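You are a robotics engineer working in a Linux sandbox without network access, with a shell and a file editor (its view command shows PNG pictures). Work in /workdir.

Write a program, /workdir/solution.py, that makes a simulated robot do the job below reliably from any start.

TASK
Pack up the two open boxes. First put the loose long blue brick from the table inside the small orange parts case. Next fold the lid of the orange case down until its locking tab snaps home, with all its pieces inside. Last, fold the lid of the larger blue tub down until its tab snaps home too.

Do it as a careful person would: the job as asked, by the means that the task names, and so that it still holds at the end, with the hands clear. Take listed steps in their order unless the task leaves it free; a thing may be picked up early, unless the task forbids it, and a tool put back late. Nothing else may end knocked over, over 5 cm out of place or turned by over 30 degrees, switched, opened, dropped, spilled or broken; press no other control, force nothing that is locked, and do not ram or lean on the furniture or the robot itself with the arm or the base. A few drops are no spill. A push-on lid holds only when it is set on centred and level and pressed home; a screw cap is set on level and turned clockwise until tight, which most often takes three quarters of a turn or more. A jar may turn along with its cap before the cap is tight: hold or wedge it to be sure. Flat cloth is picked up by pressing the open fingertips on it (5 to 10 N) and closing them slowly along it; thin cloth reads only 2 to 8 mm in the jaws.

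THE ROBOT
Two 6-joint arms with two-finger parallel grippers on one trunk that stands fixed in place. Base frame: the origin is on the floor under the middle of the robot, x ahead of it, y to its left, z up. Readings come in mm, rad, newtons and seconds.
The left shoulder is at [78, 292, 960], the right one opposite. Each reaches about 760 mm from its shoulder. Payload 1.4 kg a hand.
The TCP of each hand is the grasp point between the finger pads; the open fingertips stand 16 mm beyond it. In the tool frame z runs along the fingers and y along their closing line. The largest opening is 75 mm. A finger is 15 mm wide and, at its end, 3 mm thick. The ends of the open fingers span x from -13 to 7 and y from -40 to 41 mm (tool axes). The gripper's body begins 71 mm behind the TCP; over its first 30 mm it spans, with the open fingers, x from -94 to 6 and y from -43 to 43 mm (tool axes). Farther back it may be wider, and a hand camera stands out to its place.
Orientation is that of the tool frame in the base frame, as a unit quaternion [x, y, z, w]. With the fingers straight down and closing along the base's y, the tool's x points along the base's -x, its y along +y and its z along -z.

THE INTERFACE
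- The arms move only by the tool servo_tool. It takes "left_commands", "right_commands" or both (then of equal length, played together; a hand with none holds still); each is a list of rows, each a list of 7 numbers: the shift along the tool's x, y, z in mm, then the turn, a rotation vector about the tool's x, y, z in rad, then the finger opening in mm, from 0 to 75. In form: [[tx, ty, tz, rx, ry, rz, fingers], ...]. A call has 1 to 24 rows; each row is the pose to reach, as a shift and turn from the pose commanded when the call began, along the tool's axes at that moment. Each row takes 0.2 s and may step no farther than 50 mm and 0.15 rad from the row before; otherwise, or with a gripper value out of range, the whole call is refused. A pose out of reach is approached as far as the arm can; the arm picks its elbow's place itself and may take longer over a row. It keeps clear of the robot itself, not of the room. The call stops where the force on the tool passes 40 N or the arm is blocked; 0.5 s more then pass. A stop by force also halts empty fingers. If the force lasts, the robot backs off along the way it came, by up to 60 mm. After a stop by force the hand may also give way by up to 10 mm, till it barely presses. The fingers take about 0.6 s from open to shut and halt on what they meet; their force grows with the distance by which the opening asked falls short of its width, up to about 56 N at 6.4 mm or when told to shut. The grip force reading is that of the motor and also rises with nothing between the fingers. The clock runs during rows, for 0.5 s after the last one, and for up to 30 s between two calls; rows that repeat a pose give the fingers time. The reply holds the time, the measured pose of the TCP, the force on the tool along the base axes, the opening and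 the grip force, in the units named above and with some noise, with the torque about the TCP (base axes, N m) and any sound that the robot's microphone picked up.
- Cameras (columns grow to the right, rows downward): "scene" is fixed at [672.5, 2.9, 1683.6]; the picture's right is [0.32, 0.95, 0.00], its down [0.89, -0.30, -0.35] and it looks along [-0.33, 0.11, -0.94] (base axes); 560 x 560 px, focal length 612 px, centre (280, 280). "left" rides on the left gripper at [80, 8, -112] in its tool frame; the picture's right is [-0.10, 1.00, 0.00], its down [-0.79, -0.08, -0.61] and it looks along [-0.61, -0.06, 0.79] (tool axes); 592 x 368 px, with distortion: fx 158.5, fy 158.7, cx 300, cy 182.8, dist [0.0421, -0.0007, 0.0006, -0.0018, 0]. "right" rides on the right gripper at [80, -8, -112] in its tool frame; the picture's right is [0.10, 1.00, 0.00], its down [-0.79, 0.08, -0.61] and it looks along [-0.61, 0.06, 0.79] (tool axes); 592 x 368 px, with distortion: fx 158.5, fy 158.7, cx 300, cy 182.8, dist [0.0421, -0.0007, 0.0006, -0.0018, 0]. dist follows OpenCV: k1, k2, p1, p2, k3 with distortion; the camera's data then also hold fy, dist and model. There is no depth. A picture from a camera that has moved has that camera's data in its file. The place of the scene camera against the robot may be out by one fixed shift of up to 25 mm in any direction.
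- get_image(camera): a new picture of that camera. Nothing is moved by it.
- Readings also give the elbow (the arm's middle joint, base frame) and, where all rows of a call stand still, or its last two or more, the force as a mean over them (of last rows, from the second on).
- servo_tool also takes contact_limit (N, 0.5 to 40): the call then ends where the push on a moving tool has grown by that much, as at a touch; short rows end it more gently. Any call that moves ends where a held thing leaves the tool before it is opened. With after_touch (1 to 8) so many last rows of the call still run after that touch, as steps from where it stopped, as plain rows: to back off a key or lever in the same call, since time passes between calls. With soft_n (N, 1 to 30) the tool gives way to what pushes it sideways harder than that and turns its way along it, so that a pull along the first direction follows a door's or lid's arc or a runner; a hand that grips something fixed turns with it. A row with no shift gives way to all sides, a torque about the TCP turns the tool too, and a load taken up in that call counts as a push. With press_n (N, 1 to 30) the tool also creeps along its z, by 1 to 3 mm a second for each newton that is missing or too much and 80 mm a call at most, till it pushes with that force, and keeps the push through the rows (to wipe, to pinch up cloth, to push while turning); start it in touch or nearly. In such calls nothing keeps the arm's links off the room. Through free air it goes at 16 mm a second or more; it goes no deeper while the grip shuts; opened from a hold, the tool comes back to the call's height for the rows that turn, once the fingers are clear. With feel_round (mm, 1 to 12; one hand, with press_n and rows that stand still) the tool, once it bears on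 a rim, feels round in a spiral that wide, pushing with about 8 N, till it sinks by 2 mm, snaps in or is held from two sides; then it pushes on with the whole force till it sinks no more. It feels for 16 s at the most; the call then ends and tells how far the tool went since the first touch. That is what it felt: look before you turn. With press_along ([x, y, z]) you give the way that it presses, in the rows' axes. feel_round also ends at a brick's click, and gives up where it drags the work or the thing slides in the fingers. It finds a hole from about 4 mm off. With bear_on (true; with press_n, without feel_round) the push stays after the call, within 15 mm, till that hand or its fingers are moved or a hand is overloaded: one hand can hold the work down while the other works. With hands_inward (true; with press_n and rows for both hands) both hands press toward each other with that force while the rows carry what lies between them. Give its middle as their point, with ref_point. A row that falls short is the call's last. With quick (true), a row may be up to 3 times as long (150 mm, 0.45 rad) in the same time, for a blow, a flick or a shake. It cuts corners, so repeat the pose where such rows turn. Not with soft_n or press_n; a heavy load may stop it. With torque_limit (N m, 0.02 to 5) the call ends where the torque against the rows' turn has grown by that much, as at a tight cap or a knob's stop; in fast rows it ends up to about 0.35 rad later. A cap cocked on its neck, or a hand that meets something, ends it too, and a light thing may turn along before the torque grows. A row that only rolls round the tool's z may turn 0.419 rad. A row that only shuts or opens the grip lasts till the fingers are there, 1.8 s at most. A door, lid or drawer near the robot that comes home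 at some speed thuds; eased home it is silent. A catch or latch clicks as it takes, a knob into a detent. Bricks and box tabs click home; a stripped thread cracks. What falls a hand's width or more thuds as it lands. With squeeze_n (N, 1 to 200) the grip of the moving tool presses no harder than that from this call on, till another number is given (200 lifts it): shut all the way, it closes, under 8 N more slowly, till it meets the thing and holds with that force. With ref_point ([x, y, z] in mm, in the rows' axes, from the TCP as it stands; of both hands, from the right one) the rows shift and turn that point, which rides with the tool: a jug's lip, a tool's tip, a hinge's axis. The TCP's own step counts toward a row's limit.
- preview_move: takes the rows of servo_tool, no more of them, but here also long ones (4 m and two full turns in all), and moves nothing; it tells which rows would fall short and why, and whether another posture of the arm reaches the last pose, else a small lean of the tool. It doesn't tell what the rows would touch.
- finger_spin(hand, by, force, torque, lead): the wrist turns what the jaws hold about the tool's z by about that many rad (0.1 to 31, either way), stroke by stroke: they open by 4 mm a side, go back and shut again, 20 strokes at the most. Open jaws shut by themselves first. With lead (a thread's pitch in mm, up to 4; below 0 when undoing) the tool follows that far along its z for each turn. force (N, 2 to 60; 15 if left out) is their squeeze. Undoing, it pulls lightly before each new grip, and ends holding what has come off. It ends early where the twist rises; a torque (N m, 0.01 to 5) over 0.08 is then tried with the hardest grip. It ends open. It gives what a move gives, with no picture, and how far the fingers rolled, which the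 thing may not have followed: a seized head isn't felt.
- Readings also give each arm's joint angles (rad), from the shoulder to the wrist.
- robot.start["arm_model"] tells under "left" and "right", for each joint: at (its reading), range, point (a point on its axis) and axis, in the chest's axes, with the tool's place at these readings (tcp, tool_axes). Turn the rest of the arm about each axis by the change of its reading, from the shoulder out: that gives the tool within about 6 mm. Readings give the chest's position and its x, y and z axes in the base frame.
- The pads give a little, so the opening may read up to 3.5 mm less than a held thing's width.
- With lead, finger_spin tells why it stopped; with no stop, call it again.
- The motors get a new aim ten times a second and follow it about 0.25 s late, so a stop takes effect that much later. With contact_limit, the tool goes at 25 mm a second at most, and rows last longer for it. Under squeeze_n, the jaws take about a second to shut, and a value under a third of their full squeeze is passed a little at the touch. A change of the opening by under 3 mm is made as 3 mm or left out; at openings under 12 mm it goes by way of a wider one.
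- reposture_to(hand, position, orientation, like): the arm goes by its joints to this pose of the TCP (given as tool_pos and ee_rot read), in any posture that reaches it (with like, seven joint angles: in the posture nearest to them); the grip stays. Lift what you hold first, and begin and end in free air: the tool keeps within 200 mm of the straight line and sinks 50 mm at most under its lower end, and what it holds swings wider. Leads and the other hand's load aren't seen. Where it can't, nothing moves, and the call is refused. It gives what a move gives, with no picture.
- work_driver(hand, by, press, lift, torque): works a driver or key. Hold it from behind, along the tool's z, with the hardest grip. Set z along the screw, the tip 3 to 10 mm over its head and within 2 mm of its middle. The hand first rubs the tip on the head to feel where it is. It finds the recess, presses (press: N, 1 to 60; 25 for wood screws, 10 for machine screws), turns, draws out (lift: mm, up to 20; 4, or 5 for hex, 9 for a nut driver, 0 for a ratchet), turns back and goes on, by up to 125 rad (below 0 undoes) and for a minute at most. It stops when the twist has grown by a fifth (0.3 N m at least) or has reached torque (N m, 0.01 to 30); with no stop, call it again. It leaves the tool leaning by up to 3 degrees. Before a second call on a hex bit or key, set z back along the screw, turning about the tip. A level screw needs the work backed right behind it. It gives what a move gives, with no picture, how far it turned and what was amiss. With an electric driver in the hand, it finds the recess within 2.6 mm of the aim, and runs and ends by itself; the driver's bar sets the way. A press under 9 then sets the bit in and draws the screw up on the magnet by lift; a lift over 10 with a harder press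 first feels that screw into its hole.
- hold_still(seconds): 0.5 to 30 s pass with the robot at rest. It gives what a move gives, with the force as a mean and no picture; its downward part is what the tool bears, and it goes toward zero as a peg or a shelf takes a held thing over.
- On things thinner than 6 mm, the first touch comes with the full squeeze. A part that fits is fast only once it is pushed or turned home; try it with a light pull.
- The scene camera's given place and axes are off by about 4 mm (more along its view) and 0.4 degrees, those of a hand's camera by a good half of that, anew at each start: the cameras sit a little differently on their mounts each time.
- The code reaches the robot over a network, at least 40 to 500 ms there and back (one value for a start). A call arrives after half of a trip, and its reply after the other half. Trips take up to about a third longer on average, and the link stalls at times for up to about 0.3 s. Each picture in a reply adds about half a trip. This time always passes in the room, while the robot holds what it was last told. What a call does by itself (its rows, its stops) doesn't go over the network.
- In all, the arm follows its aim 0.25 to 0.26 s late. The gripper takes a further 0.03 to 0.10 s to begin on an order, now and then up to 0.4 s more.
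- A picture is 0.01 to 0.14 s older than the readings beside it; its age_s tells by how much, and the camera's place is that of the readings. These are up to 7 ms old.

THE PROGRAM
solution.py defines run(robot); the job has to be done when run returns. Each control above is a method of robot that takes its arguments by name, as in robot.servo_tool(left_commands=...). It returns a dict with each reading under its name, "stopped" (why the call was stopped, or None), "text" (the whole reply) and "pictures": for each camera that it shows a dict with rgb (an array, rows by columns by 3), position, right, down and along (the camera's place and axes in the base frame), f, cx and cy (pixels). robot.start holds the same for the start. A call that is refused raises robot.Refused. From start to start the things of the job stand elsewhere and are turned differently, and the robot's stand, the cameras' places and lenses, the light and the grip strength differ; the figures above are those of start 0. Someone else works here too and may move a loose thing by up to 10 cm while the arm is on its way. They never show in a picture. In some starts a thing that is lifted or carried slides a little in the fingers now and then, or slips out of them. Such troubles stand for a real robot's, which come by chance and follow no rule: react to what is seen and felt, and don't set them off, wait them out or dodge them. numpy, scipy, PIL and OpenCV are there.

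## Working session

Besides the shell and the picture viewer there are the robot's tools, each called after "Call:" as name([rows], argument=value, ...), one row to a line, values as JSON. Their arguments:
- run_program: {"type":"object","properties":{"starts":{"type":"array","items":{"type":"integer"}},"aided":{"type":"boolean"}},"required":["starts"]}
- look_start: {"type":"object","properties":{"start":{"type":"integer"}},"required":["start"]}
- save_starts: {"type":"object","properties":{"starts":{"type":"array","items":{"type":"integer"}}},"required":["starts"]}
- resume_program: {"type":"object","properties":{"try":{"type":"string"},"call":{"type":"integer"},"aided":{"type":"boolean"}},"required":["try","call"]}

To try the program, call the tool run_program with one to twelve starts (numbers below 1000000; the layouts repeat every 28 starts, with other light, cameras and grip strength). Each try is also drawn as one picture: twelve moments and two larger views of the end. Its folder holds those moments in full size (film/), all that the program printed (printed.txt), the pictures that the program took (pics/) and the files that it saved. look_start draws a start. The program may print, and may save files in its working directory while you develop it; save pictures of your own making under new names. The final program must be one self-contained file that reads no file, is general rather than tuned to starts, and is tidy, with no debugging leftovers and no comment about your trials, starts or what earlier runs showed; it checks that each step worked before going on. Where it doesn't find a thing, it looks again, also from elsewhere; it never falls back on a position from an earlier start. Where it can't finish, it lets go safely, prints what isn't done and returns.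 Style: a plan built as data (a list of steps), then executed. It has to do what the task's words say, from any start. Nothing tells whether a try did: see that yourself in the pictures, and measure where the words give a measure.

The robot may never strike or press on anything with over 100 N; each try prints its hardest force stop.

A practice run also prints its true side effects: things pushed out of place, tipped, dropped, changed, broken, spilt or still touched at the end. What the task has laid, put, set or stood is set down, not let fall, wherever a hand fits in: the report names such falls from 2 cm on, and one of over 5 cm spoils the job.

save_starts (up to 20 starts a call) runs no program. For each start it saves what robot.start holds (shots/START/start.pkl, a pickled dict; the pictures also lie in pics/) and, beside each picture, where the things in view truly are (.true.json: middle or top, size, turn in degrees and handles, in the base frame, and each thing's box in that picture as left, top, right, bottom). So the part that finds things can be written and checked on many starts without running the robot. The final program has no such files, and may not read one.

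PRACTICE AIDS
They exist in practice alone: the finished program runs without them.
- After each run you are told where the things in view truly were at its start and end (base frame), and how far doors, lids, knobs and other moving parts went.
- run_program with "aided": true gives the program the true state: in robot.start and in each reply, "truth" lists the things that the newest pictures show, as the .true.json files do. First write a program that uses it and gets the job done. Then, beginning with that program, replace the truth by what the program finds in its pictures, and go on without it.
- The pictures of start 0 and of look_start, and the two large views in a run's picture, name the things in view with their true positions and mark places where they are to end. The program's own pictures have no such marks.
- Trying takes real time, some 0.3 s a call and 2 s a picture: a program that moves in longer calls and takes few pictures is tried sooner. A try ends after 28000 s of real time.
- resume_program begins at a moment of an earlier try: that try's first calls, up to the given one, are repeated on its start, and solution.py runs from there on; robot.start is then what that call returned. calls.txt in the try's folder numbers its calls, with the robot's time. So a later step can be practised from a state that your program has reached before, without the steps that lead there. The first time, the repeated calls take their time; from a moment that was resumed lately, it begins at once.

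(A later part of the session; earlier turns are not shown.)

```bash
cd /workdir; ls; wc -l src/*.py dev/*.py; cat mk.sh; cat src/a_head.py
```

```text
__pycache__
chk.py
dev
mk.sh
pics
runs
shots
solution.py
src
start0
t.py
t_brick.py
t_scene.py
v
  129 src/a_head.py
  338 src/b_see.py
  322 src/c_arm.py
  326 src/d_steps.py
   68 dev/base.py
   57 dev/dry.py
   26 dev/e1.py
   37 dev/e2.py
   30 dev/geo.py
    9 dev/mont.py
   14 dev/off.py
   39 dev/show.py
   67 dev/z_debug.py
 1462 total
#!/bin/sh
cd /workdir
if [ "$1" = final ]; then cat src/*.py > solution.py; else cat src/*.py dev/z_debug.py > solution.py; fi
python -m py_compile solution.py && wc -l solution.py
"""Put the loose brick into the orange case, then shut the case and the blue tub.

The scene camera finds the things, the hand cameras tie them to the hands. The
boxes are light and their hinges stiff, so a lid is pinched by its side edge and
turned about its hinge, then laid down and pressed home at its tab.
Units are mm, N and degrees; poses are (rotation matrix, position) in the base frame.
"""
import copy
import itertools
from dataclasses import dataclass, replace

import cv2
import numpy as np
from scipy.optimize import least_squares
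from scipy.sparse.csgraph import dijkstra
from scipy.spatial.transform import Rotation

UP = np.array([0.0, 0.0, 1.0])
TABLE = 760.0
BRICK = np.array([32.0, 16.0, 10.0])
FLOOR = 4.0
LID_GAP = 3.0
LID_OPEN = 115.0
LID_DOWN = 2.6


class Failed(Exception):
    """A step did not work."""


# ---------------------------------------------------------------- geometry

def unit(v):
    return np.asarray(v, float) / np.linalg.norm(v)


def turn(rotvec):
    return cv2.Rodrigues(np.asarray(rotvec, float))[0]


def rotvec(R):
    return Rotation.from_matrix(R).as_rotvec()


def heading(angle):
    return np.array([np.cos(np.radians(angle)), np.sin(np.radians(angle)), 0.0])


def bearing(v):
    return float(np.degrees(np.arctan2(v[1], v[0])))


def wrap(angle, period=360.0):
    return (angle + period / 2) % period - period / 2


def grid(*axes):
    return np.array(list(itertools.product(*axes)), float)


@dataclass(frozen=True)
class Box:
    """A hinged box. Its own x runs along the hinge, its y toward the hinge."""
    name: str
    half: tuple
    height: float
    hues: tuple
    clear: bool
    centre: np.ndarray = None
    yaw: float = 0.0
    lid: float = LID_OPEN

    @property
    def axes(self):
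        return turn(UP * np.radians(self.yaw))

    @property
    def lid_length(self):
        return 2 * self.half[1] + 3

    def world(self, points):
        return np.asarray(points, float) @ self.axes.T + self.centre

    def holds(self, point, margin=0.0):
        return np.all(np.abs((point - self.centre) @ self.axes)[:2] < np.array(self.half) + margin)

    def lid_angle(self, point):
        """The angle at which the lid passes through a point."""
        _, y, z = (point - self.on_lid([0, 0, 0], 0)) @ self.axes
        return float(np.degrees(np.arctan2(z, -y)))

    def lid_axes(self, angle):
        """Columns: along the hinge, from the free edge to the hinge, out of the lid's top."""
        return self.axes @ turn([-np.radians(angle), 0, 0])

    def on_lid(self, points, angle):
        """Points given as (along the hinge, out from the hinge, above the lid)."""
        hinge = self.world([0, self.half[1] + 3, self.height + 2])
        return (np.asarray(points, float) * [1, -1, 1]) @ self.lid_axes(angle).T + hinge

    @property
    def covered(self):
        """Whether the lid hides the rim."""
        return not self.clear and self.lid < 45

    def outline(self, spacing=5.0):
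        """Points along the rim, or along the edge of a lid that hides it, and the direction at each."""
        a, b = self.half[0] - 1, self.half[1] - 1
        along, across = (np.linspace(9 - h, h - 9, int(2 * h / spacing)) for h in (a, b))
        if self.covered:
            first = self.on_lid(grid(along, [LID_GAP, self.lid_length], [1]), self.lid)
            second = self.on_lid(grid([-a - 1, a + 1], across + b + 4, [1]), self.lid)
        else:
            first = self.world(grid(along, [-b, b], [self.height]))
            divider = [grid([0], across, [self.height - 3])] * self.clear
            second = self.world(np.vstack([grid([-a, a], across, [self.height]), *divider]))
        return np.vstack([first, second]), np.repeat(self.axes.T[:2], [len(first), len(second)], axis=0)


CASE = Box("orange case", (75.0, 55.0), 40.0, (5, 42), True)
TUB = Box("blue tub", (105.0, 75.0), 72.0, (195, 255), False)


@dataclass(frozen=True)
class Brick:
    centre: np.ndarray
    yaw: float
    size: np.ndarray
```

```bash
cd /workdir; cat src/c_arm.py
```

```text
# ---------------------------------------------------------------- the arms

NO_OFFSET = (np.eye(3), np.zeros(3))
HARDEST_PRESS = 36
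JOINTS = [0, 1, 3, 4, 5, 6]
STIFFNESS = np.array([80.0, 80.0, 80.0, 20.0, 10.0, 10.0])
TIP = np.array([-3.0, 0.0, 16.0])
PAD = np.array([-1.0, 0.0, 11.0])
CAMERA = np.array([80.0, 0.0, -112.0])
FINGER_BALLS = np.array([(-3, 1, 11, 6), (-5, 3, -2, 9), (-8, 6, -16, 12), (-13, 9, -34, 17), (-18, 13, -56, 21)])
HAND_BALLS = np.array([(x, y, -86, 25) for x in (-15, -45, -76) for y in (-28, 28)]
                      + [(-44, 0, -125, 34), (-44, 0, -166, 36), (15, 0, -135, 14), (48, 0, -132, 14), (87, 0, -125, 24)])


def hand_axes(yaw, lean=0.0):
    """Fingers down with the camera behind them, then leaned forward toward the heading yaw."""
    forward = heading(yaw)
    side = np.cross(UP, forward)
    return turn(-side * np.radians(lean)) @ np.column_stack([-forward, side, -UP])


def pose_with(part, R, point):
    """The pose that has a part of the hand at a point."""
    return R, point - R @ part


def lowest(R, p):
    """The height of the fingertips' lowest corner."""
    return p[2] + R[2] @ TIP - 8 * abs(R[2, 0])


def angle_about(axis, a, b):
    return np.arctan2(axis @ np.cross(a, b), a @ b - (a @ axis) * (b @ axis))


class Chain:
    """Kinematics of one arm: a yaw joint, three parallel joints and a two-joint wrist."""

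    def __init__(self, model, chest):
        self.rest = np.array(model["at"])[JOINTS]
        self.limits = np.array(model["range"])[JOINTS]
        self.points = np.array(model["point"])[JOINTS] + chest
        self.axes = np.array([unit(a) for a in np.array(model["axis"])[JOINTS]])
        self.tcp = np.array(model["tcp"]) + chest
        self.tool = Rotation.from_matrix(np.array(model["tool_axes"]).T).as_matrix()
        self.wrist = self.points[5] + self.axes[5] * (self.axes[5] @ (self.points[4] - self.points[5]))

    def frames(self, q):
        """The tool's pose, and each joint's axis and a point on it."""
        R, shift, axes, points = np.eye(3), np.zeros(3), [], []
        for axis, point, angle in zip(self.axes, self.points, q - self.rest):
            axes.append(R @ axis)
            points.append(R @ point + shift)
            R = R @ turn(axis * angle)
            shift = points[-1] - R @ point
        return R @ self.tool, R @ self.tcp + shift, np.array(axes), np.array(points)

    def pose(self, q):
        return self.frames(q)[:2]

    def solve(self, R, p, margin=0.08):
        """The joint angles for a tool pose, or None where it is too near the limits of reach."""
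        a, c = self.axes, self.points
        whole = R @ self.tool.T
        wrist = p + whole @ (self.wrist - self.tcp)
        yaw = angle_about(a[0], np.cross(a[1], UP), wrist - c[0])
        back = turn(-a[0] * yaw)
        whole, wrist = back @ whole, back @ (wrist - c[0]) + c[0]
        spindle = whole @ a[5]
        sense = a[1] @ np.cross(a[4], a[5])
        swing = np.sign(sense) * (np.arcsin(np.clip(a[1] @ spindle, -1, 1)) - np.arcsin(a[1] @ a[5]))
        pitch = angle_about(a[1], a[5], spindle)
        roll = a[5] @ rotvec(turn(-a[4] * swing) @ turn(-a[1] * pitch) @ whole)
        span = wrist - turn(a[1] * pitch) @ (self.wrist - c[3]) - c[1]
        upper, fore = c[2] - c[1], c[3] - c[2]
        cosine = (span @ span - upper @ upper - fore @ fore) / (2 * np.linalg.norm(upper) * np.linalg.norm(fore))
        if abs(cosine) > np.cos(4 * margin):
            return None
        elbow = np.arccos(cosine) - angle_about(a[1], upper, fore)
        shoulder = angle_about(a[1], upper + turn(a[1] * elbow) @ fore, span)
        q = self.rest + [yaw, shoulder, elbow, pitch - shoulder - elbow, swing, roll]
        q = wrap(q, 2 * np.pi)
        return q if np.all((q > self.limits[:, 0] + margin) & (q < self.limits[:, 1] - margin)) else None

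    def strain(self, q):
        """Zero for an easy posture, about one at the limits."""
        slack = np.minimum(q - self.limits[:, 0], self.limits[:, 1] - q) - [0, 0, 0.5, 0, 0, 0]
        return np.sum(np.clip(1 - slack / 0.35, 0, None) ** 2)

    def yielding(self, q, force):
        """How far the joints must be driven past a contact for the tip to push with this force."""
        R, p, axes, points = self.frames(q)
        return np.cross(axes, p + R @ TIP - points) @ force / 1000 / STIFFNESS

    def balls(self, q, opening):
        """Centres and radii of balls that cover the arm; those of the fingers come first."""
        R, p, axes, points = self.frames(q)
        fingers = [(x, s * (opening / 2 + y), z, r) for x, y, z, r in FINGER_BALLS for s in (-1, 1)]
        hand = np.vstack([fingers, HAND_BALLS])
        wrist = p + R @ self.tool.T @ (self.wrist - self.tcp)
        out = unit(points[4] - wrist)
        links = [wrist + 68 * out, (wrist + points[3]) / 2 + 48 * out]
        links += list(np.linspace(points[3], points[2], 6))
        return np.vstack([hand[:, :3] @ R.T + p, links]), np.r_[hand[:, 3], np.full(len(links), 43.0)]


class Obstacles:
    """Blocks, each as (centre, axes, half sizes, rounding). The fingers may touch those in handled."""

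    def __init__(self, blocks, handled=()):
        self.centres, self.axes, self.halves, self.roundings = (np.array(p, float) for p in zip(*blocks))
        self.handled = np.array([any(np.allclose(block[0], other[0]) for other in handled) for block in blocks])

    def gap(self, centres, radii):
        """The least distance between an arm's balls and the blocks."""
        local = np.abs(np.einsum("bki,kij->bkj", centres[:, None] - self.centres, self.axes)) - self.halves
        distance = np.linalg.norm(np.maximum(local, 0), axis=2) + np.minimum(local.max(axis=2), 0)
        distance[:2 * len(FINGER_BALLS), self.handled] = np.inf
        return np.min(distance - self.roundings - radii[:, None])


TABLE_BLOCK = ((700, 0, TABLE - 50), np.eye(3), (600, 800, 50), 0)


def wall_blocks(box):
    (a, b), h = box.half, box.height / 2
    walls = [((x, 0), (1.5, b)) for x in ((-a, 0, a) if box.clear else (-a, a))] + [((0, y), (a, 1.5)) for y in (-b, b)]
    return [(box.world([*place, h]), box.axes, (*half, h), 0) for place, half in walls]


def lid_blocks(box):
    axes, length = box.lid_axes(box.lid), box.lid_length
    return [(box.on_lid([0, length / 2, 0], box.lid), axes, (box.half[0], length / 2, 2), 0),
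            (box.on_lid([0, length + 6, -5], box.lid), axes, (20, 7, 8), 0)]


def lamp_block(tub):
    """The space beyond the case where the desk lamp's shade hangs."""
    return tub.world([287, 462, 400]), np.eye(3), (0, 0, 55), 68


class Arm:
    """One arm. Poses are those of the true hand among the things; error tells how they differ from readings."""

    def __init__(self, robot, side):
        self.robot, self.side, self.reply = robot, side, robot.start
        self.chain = Chain(robot.start["arm_model"][side], np.array(robot.start["chest position"]))
        self.error = self.lead = NO_OFFSET
        self.commanded = self.goal = self.reading
        self.opening = 75.0
        self.clicked = self.aligned = False

    @property
    def reading(self):
        return Rotation.from_quat(self.reply[self.side + "_ee_rot"]).as_matrix(), np.array(self.reply[self.side + "_tool_pos"])

    @property
    def pose(self):
        R, p = self.reading
        return self.error[0] @ R, p + self.error[1]

    @property
    def joints(self):
        return np.array(self.reply[self.side + "_joint angles"])[JOINTS]

    @property
    def width(self):
        return self.reply[self.side + "_opening"]

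    @property
    def tip(self):
        R, p = self.pose
        return p + R @ TIP

    def as_read(self, pose):
        return self.error[0].T @ pose[0], pose[1] - self.error[1]

    def solve(self, pose, margin=0.08):
        return self.chain.solve(*self.as_read(pose), margin)

    def gap(self, q, obstacles, opening):
        centres, radii = self.chain.balls(q, opening)
        return obstacles.gap(centres + self.error[1], radii)

    def send(self, poses):
        """Command these poses as read, one a row."""
        for first in range(0, len(poses), 16):
            part = poses[first:first + 16]
            R0, p0 = self.commanded
            rows = [[*map(float, R0.T @ (p - p0)), *map(float, rotvec(R0.T @ R)), self.opening] for R, p in part]
            self.reply = self.robot.servo_tool(**{self.side + "_commands": rows})
            self.clicked |= "click" in self.reply["text"]
            self.commanded = part[-1]
            if self.reply["stopped"] or "out of reach" in self.reply["text"]:
                self.commanded = self.goal = self.reading
                self.lead = NO_OFFSET
                raise Failed(f"the {self.side} arm stopped short ({self.reply['stopped'] or 'out of reach'})")

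    def drive(self, poses, step):
        """Go through poses as read, in rows of at most step mm."""
        rows = [self.commanded]
        for R, p in poses:
            R, p = self.lead[0] @ R, p + self.lead[1]
            R0, p0 = rows[-1]
            spin = rotvec(R0.T @ R)
            count = int(max(np.linalg.norm(p - p0) / step, np.linalg.norm(spin) / min(0.005 * step, 0.12))) + 1
            rows += [(R0 @ turn(spin * t), p0 + (p - p0) * t) for t in np.arange(1, count + 1) / count]
        self.goal = poses[-1]
        self.send(rows[1:])

    def move(self, *poses, step=12.0):
        self.drive([self.as_read(pose) for pose in poses], step)

    def rise(self, height):
        R, p = self.pose
        self.lead = NO_OFFSET
        self.move((R, p + height * UP))

    def settle(self, tolerance=3.0):
        """Lead the command until the soft joints have really arrived."""
        for _ in range(4):
            R, p = self.reading
            miss, twist = self.goal[1] - p, rotvec(self.goal[0] @ R.T)
            if np.linalg.norm(miss) < tolerance and np.linalg.norm(twist) < 0.03:
                return
            lead = self.lead[1] + 0.8 * miss
            if np.linalg.norm(lead) > 40:
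                raise Failed(f"something holds the {self.side} arm back")
            self.lead = (turn(0.6 * twist) @ self.lead[0], lead)
            self.drive([self.goal], 15.0)

    def grip(self, opening):
        self.opening = float(opening)
        self.send([self.commanded] * 3)

    def touch_down(self, level):
        """Lower the fingertips onto what lies at this height, and learn the hand's height from the touch."""
        R, p = self.goal
        drop = lowest(self.error[0] @ R, p + self.error[1]) - level
        for depth in range(0, 42, 7):
            before = self.reading[1][2]
            self.drive([(R, p - (drop + depth) * UP)], 6.0)
            if depth and before - self.reading[1][2] < 2:
                break
        height = lowest(*self.pose) - level
        if abs(height) > 16:
            raise Failed(f"the {self.side} hand meets nothing at the height it expects")
        self.error = self.error[0], self.error[1] - height * UP

    def press_until_click(self):
        """Push straight down, harder and harder, and ease off the same way."""
        joints, (R0, p0), tip = self.joints, self.reading, self.tip
        R1, p1 = self.chain.pose(joints)
        self.lead = NO_OFFSET
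        way = [self.reading]
        for force in range(8, HARDEST_PRESS + 1, 4):
            R, p = self.chain.pose(joints + self.chain.yielding(joints, -force * self.error[0].T @ UP))
            pose = R @ R1.T @ R0, p - p1 + p0
            if self.clicked or np.linalg.norm((self.tip - tip)[:2]) > 14 or self.chain.solve(*pose, 0.04) is None:
                break
            way.append(pose)
            self.drive([pose], 8.0)
        self.drive(way[::-1], 20.0)

    def route(self, goal, obstacles):
        """Joint postures that lead to the goal posture clear of the obstacles."""
        start = self.joints
        nodes = [start, goal]
        for R, p in (self.chain.pose(start), self.chain.pose(goal)):
            inward = unit((self.chain.points[0] - p) * [1, 1, 0])
            spots = [p + up * UP + back * inward for up, back in grid([0, 50, 110], [0, 70, 160])[1:]]
            nodes += [q for q in (self.chain.solve(R, spot) for spot in spots) if q is not None]
        nodes += [np.array([yaw, 0.25, 1.6, 1.1, np.pi / 2, 0.0]) for yaw in (start[0], goal[0])]
        allowed = min(25.0, *(self.gap(q, obstacles, self.opening) for q in (start, goal))) - 4
        costs = np.array([[0.05 + np.linalg.norm((a - b) * [1, 1, 0.7, 0.5, 0.4, 0.3]) for a in nodes] for b in nodes])
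        checked = {}
        while True:
            previous = dijkstra(costs, indices=1, return_predecessors=True)[1]
            path = [0]
            while path[-1] != 1:
                path.append(previous[path[-1]])
            legs = [tuple(sorted(leg)) for leg in zip(path, path[1:])]
            if all(leg in checked for leg in legs):
                break
            for i, j in set(legs) - set(checked):
                way = np.linspace(nodes[i], nodes[j], int(costs[i, j] / 0.04) + 3)
                gaps = np.array([self.gap(q, obstacles, self.opening) for q in way])
                checked[i, j] = gaps.min()
                crowding = np.mean(np.clip(1 - gaps / 45, 0, None) ** 2)
                costs[i, j] = costs[j, i] = costs[i, j] * (1 + 8 * crowding) + max(allowed - gaps.min(), 0)
        if min(checked[leg] for leg in legs) < min(allowed, 5):
            raise Failed(f"the {self.side} arm finds no free way")
        return [nodes[i] for i in path]

    def travel(self, pose, obstacles):
        goal = self.solve(pose, 0.03)
        if goal is None:
            raise Failed(f"the {self.side} arm cannot reach that far")
        nodes, poses = self.route(goal, obstacles), []
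        for a, b in zip(nodes, nodes[1:]):
            poses += [self.chain.pose(q) for q in np.linspace(a, b, int(np.abs(b - a).max() / 0.07) + 2)[1:]]
        self.lead = NO_OFFSET
        self.drive(poses, 36.0)

    def choose(self, options, obstacles, opening, wanted=25.0):
        """The best of the options (cost, poses): within reach and clear of the obstacles."""
        best, least = None, np.inf
        for cost, poses in sorted(options, key=lambda option: option[0]):
            if cost >= least:
                break
            postures = [self.solve(pose) for pose in poses]
            if any(q is None for q in postures):
                continue
            gap = min(self.gap(q, obstacles, w) for q, w in zip(postures, np.broadcast_to(opening, len(poses))))
            cost += max(map(self.chain.strain, postures)) + 3 * max(1 - gap / wanted, 0) ** 2
            if gap > 0 and cost < least:
                best, least = poses, cost
        if best is None:
            raise Failed(f"the {self.side} arm finds no pose to work from")
        return best
```

```bash
cd /workdir; cat src/d_steps.py; cat dev/z_debug.py
```

```text
# ---------------------------------------------------------------- the job

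BRICK_OPENING = 54.0
LID_OPENING = 60.0


def pinch_pose(box, angle, slant):
    """The hand on the lid's side edge that is nearer to the robot, slanted toward the hinge."""
    along, to_hinge, _ = box.lid_axes(angle).T
    end = -np.sign(along[0])
    z = -end * along * np.cos(np.radians(slant)) + to_hinge * np.sin(np.radians(slant))
    x = unit(to_hinge - z * (z @ to_hinge))
    return np.column_stack([x, np.cross(z, x), z]), box.on_lid([end * (box.half[0] - 10), box.lid_length - 24, 0], angle)


def backed(pose, distance, up=0.0):
    return pose[0], pose[1] - distance * pose[0][:, 2] + up * UP


def folding_ways(box):
    """Ways to fold a lid: up to it, round the hinge as far as the wrist turns, on with open fingers, and away."""
    for slant, last, low in grid(range(0, 40, 6), range(30, 76, 5), (12, 18, 24, 30)):
        if last - low > 48:
            continue
        pinched = [pinch_pose(box, angle, slant) for angle in np.linspace(box.lid - 2, last, 8)]
        R, offset = pinched[-1][0], LID_OPENING / 2 * box.lid_axes(last)[:, 2]
        forked = [(R, pinch_pose(box, angle, slant)[1] + offset) for angle in np.linspace(last, low, 3)]
        yield last / 60 + low / 25, [backed(pinched[0], 55), *pinched, *forked, backed(forked[-1], 55, 10)]


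class Job:
    """What is known of the table, and the actions that the plan is made of."""

    def __init__(self, robot):
        self.robot = robot
        self.arms = {side: Arm(robot, side) for side in ("left", "right")}
        self.boxes = {}
        self.fixtures = [TABLE_BLOCK]
        self.shut = set()
        self.brick = self.empty_half = self.carrier = None

    def look(self, camera):
        return View(self.robot.get_image(camera=camera)["pictures"][camera])

    def obstacles(self, handled=(), without_lid=None):
        blocks = list(self.fixtures)
        for name, box in self.boxes.items():
            blocks += wall_blocks(box) + ([] if name == without_lid else lid_blocks(box))
        return Obstacles(blocks, handled)

    def park(self, arm):
        out = 1 if arm.side == "left" else -1
        pose = hand_axes(30 * out), np.array([250.0, 420.0 * out, 1000.0])
        if np.linalg.norm(arm.pose[1] - pose[1]) > 40:
            arm.travel(pose, self.obstacles())

    def let_go(self):
        """Set down what is held and lift the hands off what they touch."""
        carrier, self.carrier = self.carrier, None
        if carrier and carrier.width > 5:
            self.set_aside(carrier)
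        for arm in self.arms.values():
            if arm.gap(arm.joints, self.obstacles(), arm.opening) < 10:
                arm.grip(max(arm.opening, 25) if arm.width > 0.8 else arm.opening)
                arm.rise(45)

    def clear_hands(self):
        self.let_go()
        for arm in self.arms.values():
            self.park(arm)

    # ---- finding things

    def survey(self):
        """Find the boxes and the brick in the scene camera's picture."""
        self.clear_hands()
        view = self.look("scene")
        for name, kind in (("case", CASE), ("tub", TUB)):
            if name not in self.shut:
                box, share = find_box_again(view, self.boxes[name]) if name in self.boxes else find_box(view, kind)
                if share < 0.6:
                    raise Failed(f"the {box.name} is not to be seen")
                if name == "case" and self.empty_half is None:
                    self.empty_half = emptier_half(view, box)
                self.boxes[name] = replace(box, centre=box.centre * [1, 1, 0] + TABLE * UP)
        if len(self.fixtures) == 1:
            self.fixtures += [lamp_block(self.boxes["tub"]), *find_tray(view)]
        self.brick = find_brick(view, self.on_table)

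    def on_table(self, place):
        return 150 < place[0] < 760 and abs(place[1]) < 500 and not any(b.holds(place) for b in self.boxes.values())

    def hand_view(self, arm):
        return self.look(arm.side).corrected(arm.reading[1], arm.error)

    def peer(self, arm, place, distance, best_yaw):
        """Bring a hand's camera to where it sees a place from about this distance."""
        options = []
        for yaw, lean, far in grid(best_yaw + np.arange(-45, 46, 15), [20, 30, 40, 50], [1.0, 1.15, 1.3, 1.5]):
            camera = place - far * distance * hand_axes(yaw, lean + 12)[:, 2]
            cost = abs(yaw - best_yaw) / 60 + abs(lean - 30) / 40 + far
            options.append((cost, [pose_with(CAMERA, hand_axes(yaw, lean), camera)]))
        arm.travel(*arm.choose(options, self.obstacles(), arm.opening, 35 if arm.aligned else 60), self.obstacles())

    def align(self, arm, name, spread):
        """Tie a hand to a box by a picture from where the hand stands."""
        view, box = self.look(arm.side), self.boxes[name]
        error, share = hand_error(view, box, arm.reading[1], arm.error, spread)
        if share < 0.7:
            raise Failed(f"the {arm.side} hand does not see the {box.name} where it was")
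        arm.error, arm.aligned = error, True
        for other in self.arms.values():
            if not other.aligned:
                other.error = np.eye(3), error[1] * [1, 1, 0]
        return view.corrected(arm.reading[1], error)

    def face(self, arm, name):
        """Look at a box from close by and tie the hand to it."""
        box = self.boxes[name]
        self.peer(arm, box.centre + box.height * UP, 70 + 1.9 * box.half[0], 45.0 if arm.side == "right" else -10.0)
        return self.align(arm, name, (0.04, 10.0))

    def seek_brick(self):
        """Search the table beside the tub with the hand cameras."""
        for side, spot in (("right", (230, 90, 0)), ("right", (70, 190, 0)), ("left", (220, -60, 0))):
            arm, place = self.arms[side], self.boxes["tub"].world(spot)
            self.park(self.arms["left" if side == "right" else "right"])
            self.peer(arm, place, 280.0, bearing(place - arm.chain.points[0]))
            brick = find_brick(self.hand_view(arm), self.on_table)
            if brick:
                return brick
        raise Failed("the blue brick is not to be seen")

    def brick_near(self, arm, place, within):
        brick = find_brick(self.hand_view(arm), lambda p: self.on_table(p) and np.linalg.norm(p - place) < within)
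        if brick is None:
            raise Failed("the blue brick is not where it was")
        return brick

    # ---- the brick

    def grasp_poses(self, arm, brick):
        """The hand above the brick and round it."""
        options = []
        for quarter, skew, lean in grid(range(4), (-18, -9, 0, 9, 18), range(0, 41, 5)):
            R, p = pose_with(PAD, hand_axes(brick.yaw + 90 * quarter + skew, lean), brick.centre)
            options.append((0.8 * (quarter % 2) + abs(skew) / 20 + lean / 60, [(R, p + 40 * UP), (R, p)]))
        return arm.choose(options, self.obstacles([TABLE_BLOCK]), BRICK_OPENING, 15.0)

    def pick_brick(self, arm, brick):
        arm.opening = BRICK_OPENING
        for _ in range(4):
            above, (R, _) = self.grasp_poses(arm, brick)
            arm.travel(above, self.obstacles())
            arm.settle()
            aimed, brick = brick, self.brick_near(arm, brick.centre, 140)
            if np.linalg.norm(brick.centre - aimed.centre) < 15 and abs(wrap(brick.yaw - aimed.yaw, 180)) < 8:
                break
        else:
            raise Failed("the blue brick does not stay in its place")
        lengthwise = abs(R[:, 1] @ heading(brick.yaw)) > 0.7
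        aim = brick.centre
        for _ in range(4):
            arm.move(pose_with(PAD, R, aim + 25 * UP))
            arm.touch_down(TABLE)
            brick = self.brick_near(arm, brick.centre, 40)
            miss = (brick.centre - arm.pose[1] - arm.pose[0] @ PAD) * [1, 1, 0]
            if abs(miss @ R[:, 1]) < 7 and np.linalg.norm(np.cross(miss, R[:, 1])) < (3.5 if lengthwise else 5):
                break
            arm.move(pose_with(PAD, R, aim + 35 * UP))
            aim = aim + miss
        arm.grip(0)
        self.carrier = arm
        arm.rise(45)
        if not -5 < arm.width - brick.size[0 if lengthwise else 1] < 3:
            raise Failed("the fingers do not hold the blue brick")

    def release(self, arm, level, above):
        """Lower the held brick until it stands on this height, open the fingers and lift them off."""
        arm.touch_down(level)
        if arm.width < 5:
            raise Failed("the blue brick has slipped from the fingers")
        arm.grip(arm.width + 12)
        self.carrier, arm.lead = None, NO_OFFSET
        arm.move(backed(above, 0, 10))

    def set_aside(self, arm):
        """Set the held brick down beside the tub, where both arms reach it."""
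        spot = self.boxes["tub"].world([230, 10, BRICK[2] / 2])
        middle = np.mean([bearing(spot - a.chain.points[0]) for a in self.arms.values()])
        poses = (pose_with(PAD, hand_axes(middle + skew, lean), spot + 30 * UP) for skew, lean in grid((0, -20, 20), (10, 20, 30)))
        above, = arm.choose([(n / 10, [pose]) for n, pose in enumerate(poses)], self.obstacles([TABLE_BLOCK]), arm.width)
        arm.travel(above, self.obstacles())
        self.release(arm, TABLE, above)
        return Brick(spot, middle, BRICK)

    def place_brick(self, arm):
        case, options = self.boxes["case"], []
        for skew, lean, x in grid(range(-40, 41, 10), range(5, 41, 5), (31, 37, 43)):
            R = hand_axes(wrap(case.yaw - 45, 180) + 45 + skew, lean)
            poses = [pose_with(PAD, R, case.world([self.empty_half * x, 0, z])) for z in (case.height + 28, 30, FLOOR + 5)]
            options.append((abs(skew) / 60 + abs(lean - 18) / 40 + abs(x - 37) / 30, poses))
        above, inside, _ = arm.choose(options, self.obstacles([TABLE_BLOCK]), arm.width + 8, 15.0)
        arm.travel(above, self.obstacles())
        self.align(arm, "case", (0.025, 6.0))
        arm.move(above)
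        arm.settle(5.0)
        arm.move(inside)
        self.release(arm, TABLE + FLOOR, above)

    def brick_packed(self):
        return shows_brick(self.face(self.arms["right"], "case"), self.boxes["case"], self.empty_half)

    def pack_brick(self):
        left, right = self.arms["left"], self.arms["right"]
        if self.brick_packed():
            return
        brick = self.brick or self.seek_brick()
        try:
            self.grasp_poses(right, brick)
        except Failed:
            self.park(right)
            self.face(left, "tub")
            self.pick_brick(left, brick)
            brick = self.set_aside(left)
        self.park(left)
        self.pick_brick(right, brick)
        self.place_brick(right)
        if not self.brick_packed():
            raise Failed("the blue brick is not to be seen in the case")

    # ---- the lids

    def fold_lid(self, name):
        """Pinch the lid by its side edge, turn it about its hinge and ease it down."""
        arm, box = self.arms["right"], self.boxes[name]
        if box.lid < 45:
            return
        self.face(arm, name)
        openings = [LID_OPENING] * 2 + [3.0] * 7 + [LID_OPENING] * 4
        before, *way, after = arm.choose(folding_ways(box), self.obstacles(without_lid=name), openings, 20.0)
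        pinched, forked = way[:-3], way[-3:]
        arm.opening = LID_OPENING
        arm.travel(before, self.obstacles())
        arm.settle(4.0)
        arm.move(pinched[0])
        arm.settle(4.0)
        try:
            arm.grip(0)
            if not 0.8 < arm.width < 7:
                raise Failed(f"the fingers do not hold the lid of the {box.name}")
            arm.move(*pinched[1:], step=8.0)
            if arm.width < 0.8:
                raise Failed(f"the lid of the {box.name} has slipped from the fingers")
        except Failed:
            arm.grip(LID_OPENING)
            arm.move(backed(arm.pose, 55))
            raise
        self.boxes[name] = replace(box, lid=LID_DOWN)
        arm.opening = LID_OPENING
        arm.move(*forked, step=8.0)
        arm.lead = NO_OFFSET
        arm.move(after)

    def snap_lid(self, name, side):
        """Press the lid home beside its tab with the shut fingertips."""
        self.fold_lid(name)
        arm, box = self.arms[side], self.boxes[name]
        self.park(self.arms["left" if side == "right" else "right"])
        arm.opening = 0.0
        self.face(arm, name)
        spot = box.on_lid([0, box.lid_length - 15, 1.5], LID_DOWN)
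        radial, options = bearing(spot - arm.chain.points[0]), []
        for skew, lean in grid(range(-60, 61, 15), range(0, 41, 5)):
            R = hand_axes(radial + skew, lean)
            options.append((lean / 40 + abs(skew) / 200, [pose_with(TIP, R, spot + up * UP) for up in (45, 22, 0)]))
        above, near, _ = arm.choose(options, self.obstacles(wall_blocks(box), name), 0.0)
        arm.travel(above, self.obstacles())
        arm.move(near)
        arm.settle()
        arm.clicked = False
        arm.touch_down(spot[2])
        arm.press_until_click()
        arm.rise(50)
        if not arm.clicked:
            raise Failed(f"the tab of the {box.name} has not snapped home")
        self.shut.add(name)


# ---------------------------------------------------------------- the plan

PLAN = [
    # what is to be done, the action, its arguments, how often it may be tried
    ("find the boxes", Job.survey, (), 3),
    ("put the blue brick into the orange case", Job.pack_brick, (), 7),
    ("fold down the lid of the orange case", Job.fold_lid, ("case",), 4),
    ("snap the orange case shut", Job.snap_lid, ("case", "right"), 4),
    ("fold down the lid of the blue tub", Job.fold_lid, ("tub",), 4),
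    ("snap the blue tub shut", Job.snap_lid, ("tub", "left"), 4),
    ("take the hands away", Job.clear_hands, (), 3),
]


def carry_out(job, words, action, arguments, tries):
    """Do one step; after a trouble, look at the table afresh and try again."""
    for attempt in range(tries):
        try:
            if attempt and action not in (Job.survey, Job.clear_hands):
                job.survey()
            action(job, *arguments)
            return True
        except (Failed, job.robot.Refused) as trouble:
            print(f"{words}: {trouble}")
    return False


def run(robot):
    job = Job(robot)
    for number, step in enumerate(PLAN):
        if not carry_out(job, *step):
            carry_out(job, *PLAN[-1])
            print("Not done:", "; ".join(words for words, *_ in PLAN[number:-1] or PLAN[-1:]))
            return
    print("The blue brick is in the orange case, and both boxes are snapped shut.")


import pickle, inspect, traceback, time
np.set_printoptions(precision=1, suppress=True, linewidth=220)
_LOG = []
def _where():
    return '>'.join(f.function for f in inspect.stack(0)[::-1] if f.function not in ('run','_run','<module>','_where','servo_tool','get_image','send','drive','look','_inner','carry_out','hand_view','move','pack_brick','clear_hands') and 'solution' in f.filename)[-60:]
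def _truth(r):
    t = r.get('truth')
    if not t: return ''
    T = {x['name']: x for x in (t if isinstance(t, list) else t['things'])}
    o = ''
    for n in ('parts case', 'spares tub'):
        if n in T: o += f" {n[-4:]}={T[n]['centre']},{T[n]['yaw']},{T[n]['tilt']}"
        if 'lid of the ' + n in T: o += f" lid={T['lid of the ' + n]['now']}"
    for x in (t if isinstance(t, list) else t['things']):
        if x['name'] == 'two-by-four brick' and x['centre'][0] < 760: o += f" brick={x['centre']},{x['yaw']},{x['tilt']}"
    return o.replace('.0','')
class _Proxy:
    def __init__(s, robot): s.r = robot; s.start = robot.start; s.Refused = robot.Refused; s.n = 0; s.job = None; s.last = robot.start
    def servo_tool(s, **kw):
        r = s.last = s.r.servo_tool(**kw); s.n += 1
        side = 'left' if 'left_commands' in kw else 'right'
        rows = kw[side + '_commands']; arm = s.job.arms[side]
        R0, p0 = arm.commanded; cp = p0 + R0 @ rows[-1][:3]; cR = R0 @ turn(rows[-1][3:6])
        R = Rotation.from_quat(r[side + '_ee_rot']).as_matrix(); p = np.array(r[side + '_tool_pos'])
        ex = [l for l in r['text'].split('\n') if l and not l.startswith(('left_', 'right_', 'time_s', 'chest', 'left joints', 'right joints'))]
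        print(f"{s.n:3d} t={r['time_s']} {side[0]} {_where()} n={len(rows)} tip={p + arm.error[1] + arm.error[0] @ R @ TIP} lag={p - cp} {np.degrees(rotvec(R @ cR.T))} F={r[side + '_force']} op={r[side + '_opening']}/{r[side + '_gripper_force']}", *ex)
        _LOG.append(('move', s.n, side, (cR, cp), {k: v for k, v in r.items() if k != 'pictures'}))
        return r
    def get_image(s, camera):
        r = s.r.get_image(camera=camera); s.n += 1
        print(f"{s.n:3d} PIC {camera} {_where()}{_truth(r)}")
        arm = s.job.arms.get(camera)
        _LOG.append(('pic', s.n, camera, dict(where=_where(), boxes={k: dict(v.__dict__) for k, v in s.job.boxes.items()}, error=arm and arm.error, reading=arm and arm.reading, joints=arm and arm.joints, width=arm and arm.width, pic={k: v for k, v in r['pictures'][camera].items() if k != 'rgb'}), r.get('truth')))
        return r
def _spy(name, show):
    f = globals()[name]
    def _inner(*a, **k):
        r = f(*a, **k); print('      ', name, show(r)); return r
    globals()[name] = _inner
_spy('hand_error', lambda r: f"{np.degrees(rotvec(r[0][0]))} {r[0][1]} share={r[1]:.2f}")
_spy('find_box', lambda r: f"{r[0].centre} {r[0].yaw:.1f} share={r[1]:.2f}")
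_spy('find_brick', lambda r: r and f"{r.centre} {r.yaw:.0f} {r.size}")
_spy('find_box_again', lambda r: f"{r[0].centre} {r[0].yaw:.1f} lid={r[0].lid} share={r[1]:.2f}")
_spy('shows_brick', str)
_carry = carry_out
def carry_out(job, words, action, *a):
    print('STEP', words)
    ok = _carry(job, words, action, *a)
    if EXTRA and action in (Job.snap_lid, Job.fold_lid):
        job.clear_hands(); job.look('scene')
    return ok
EXTRA = True
_init = Job.__init__
def _job_init(self, robot):
    robot.job = self; _init(self, robot)
Job.__init__ = _job_init
_run = run
def run(robot):
    print('START', _truth(robot.start))
    try:
        _run(_Proxy(robot))
    except Exception:
        traceback.print_exc(file=__import__('sys').stdout)
    finally:
        pickle.dump(_LOG, open('log.pkl', 'wb'))
```

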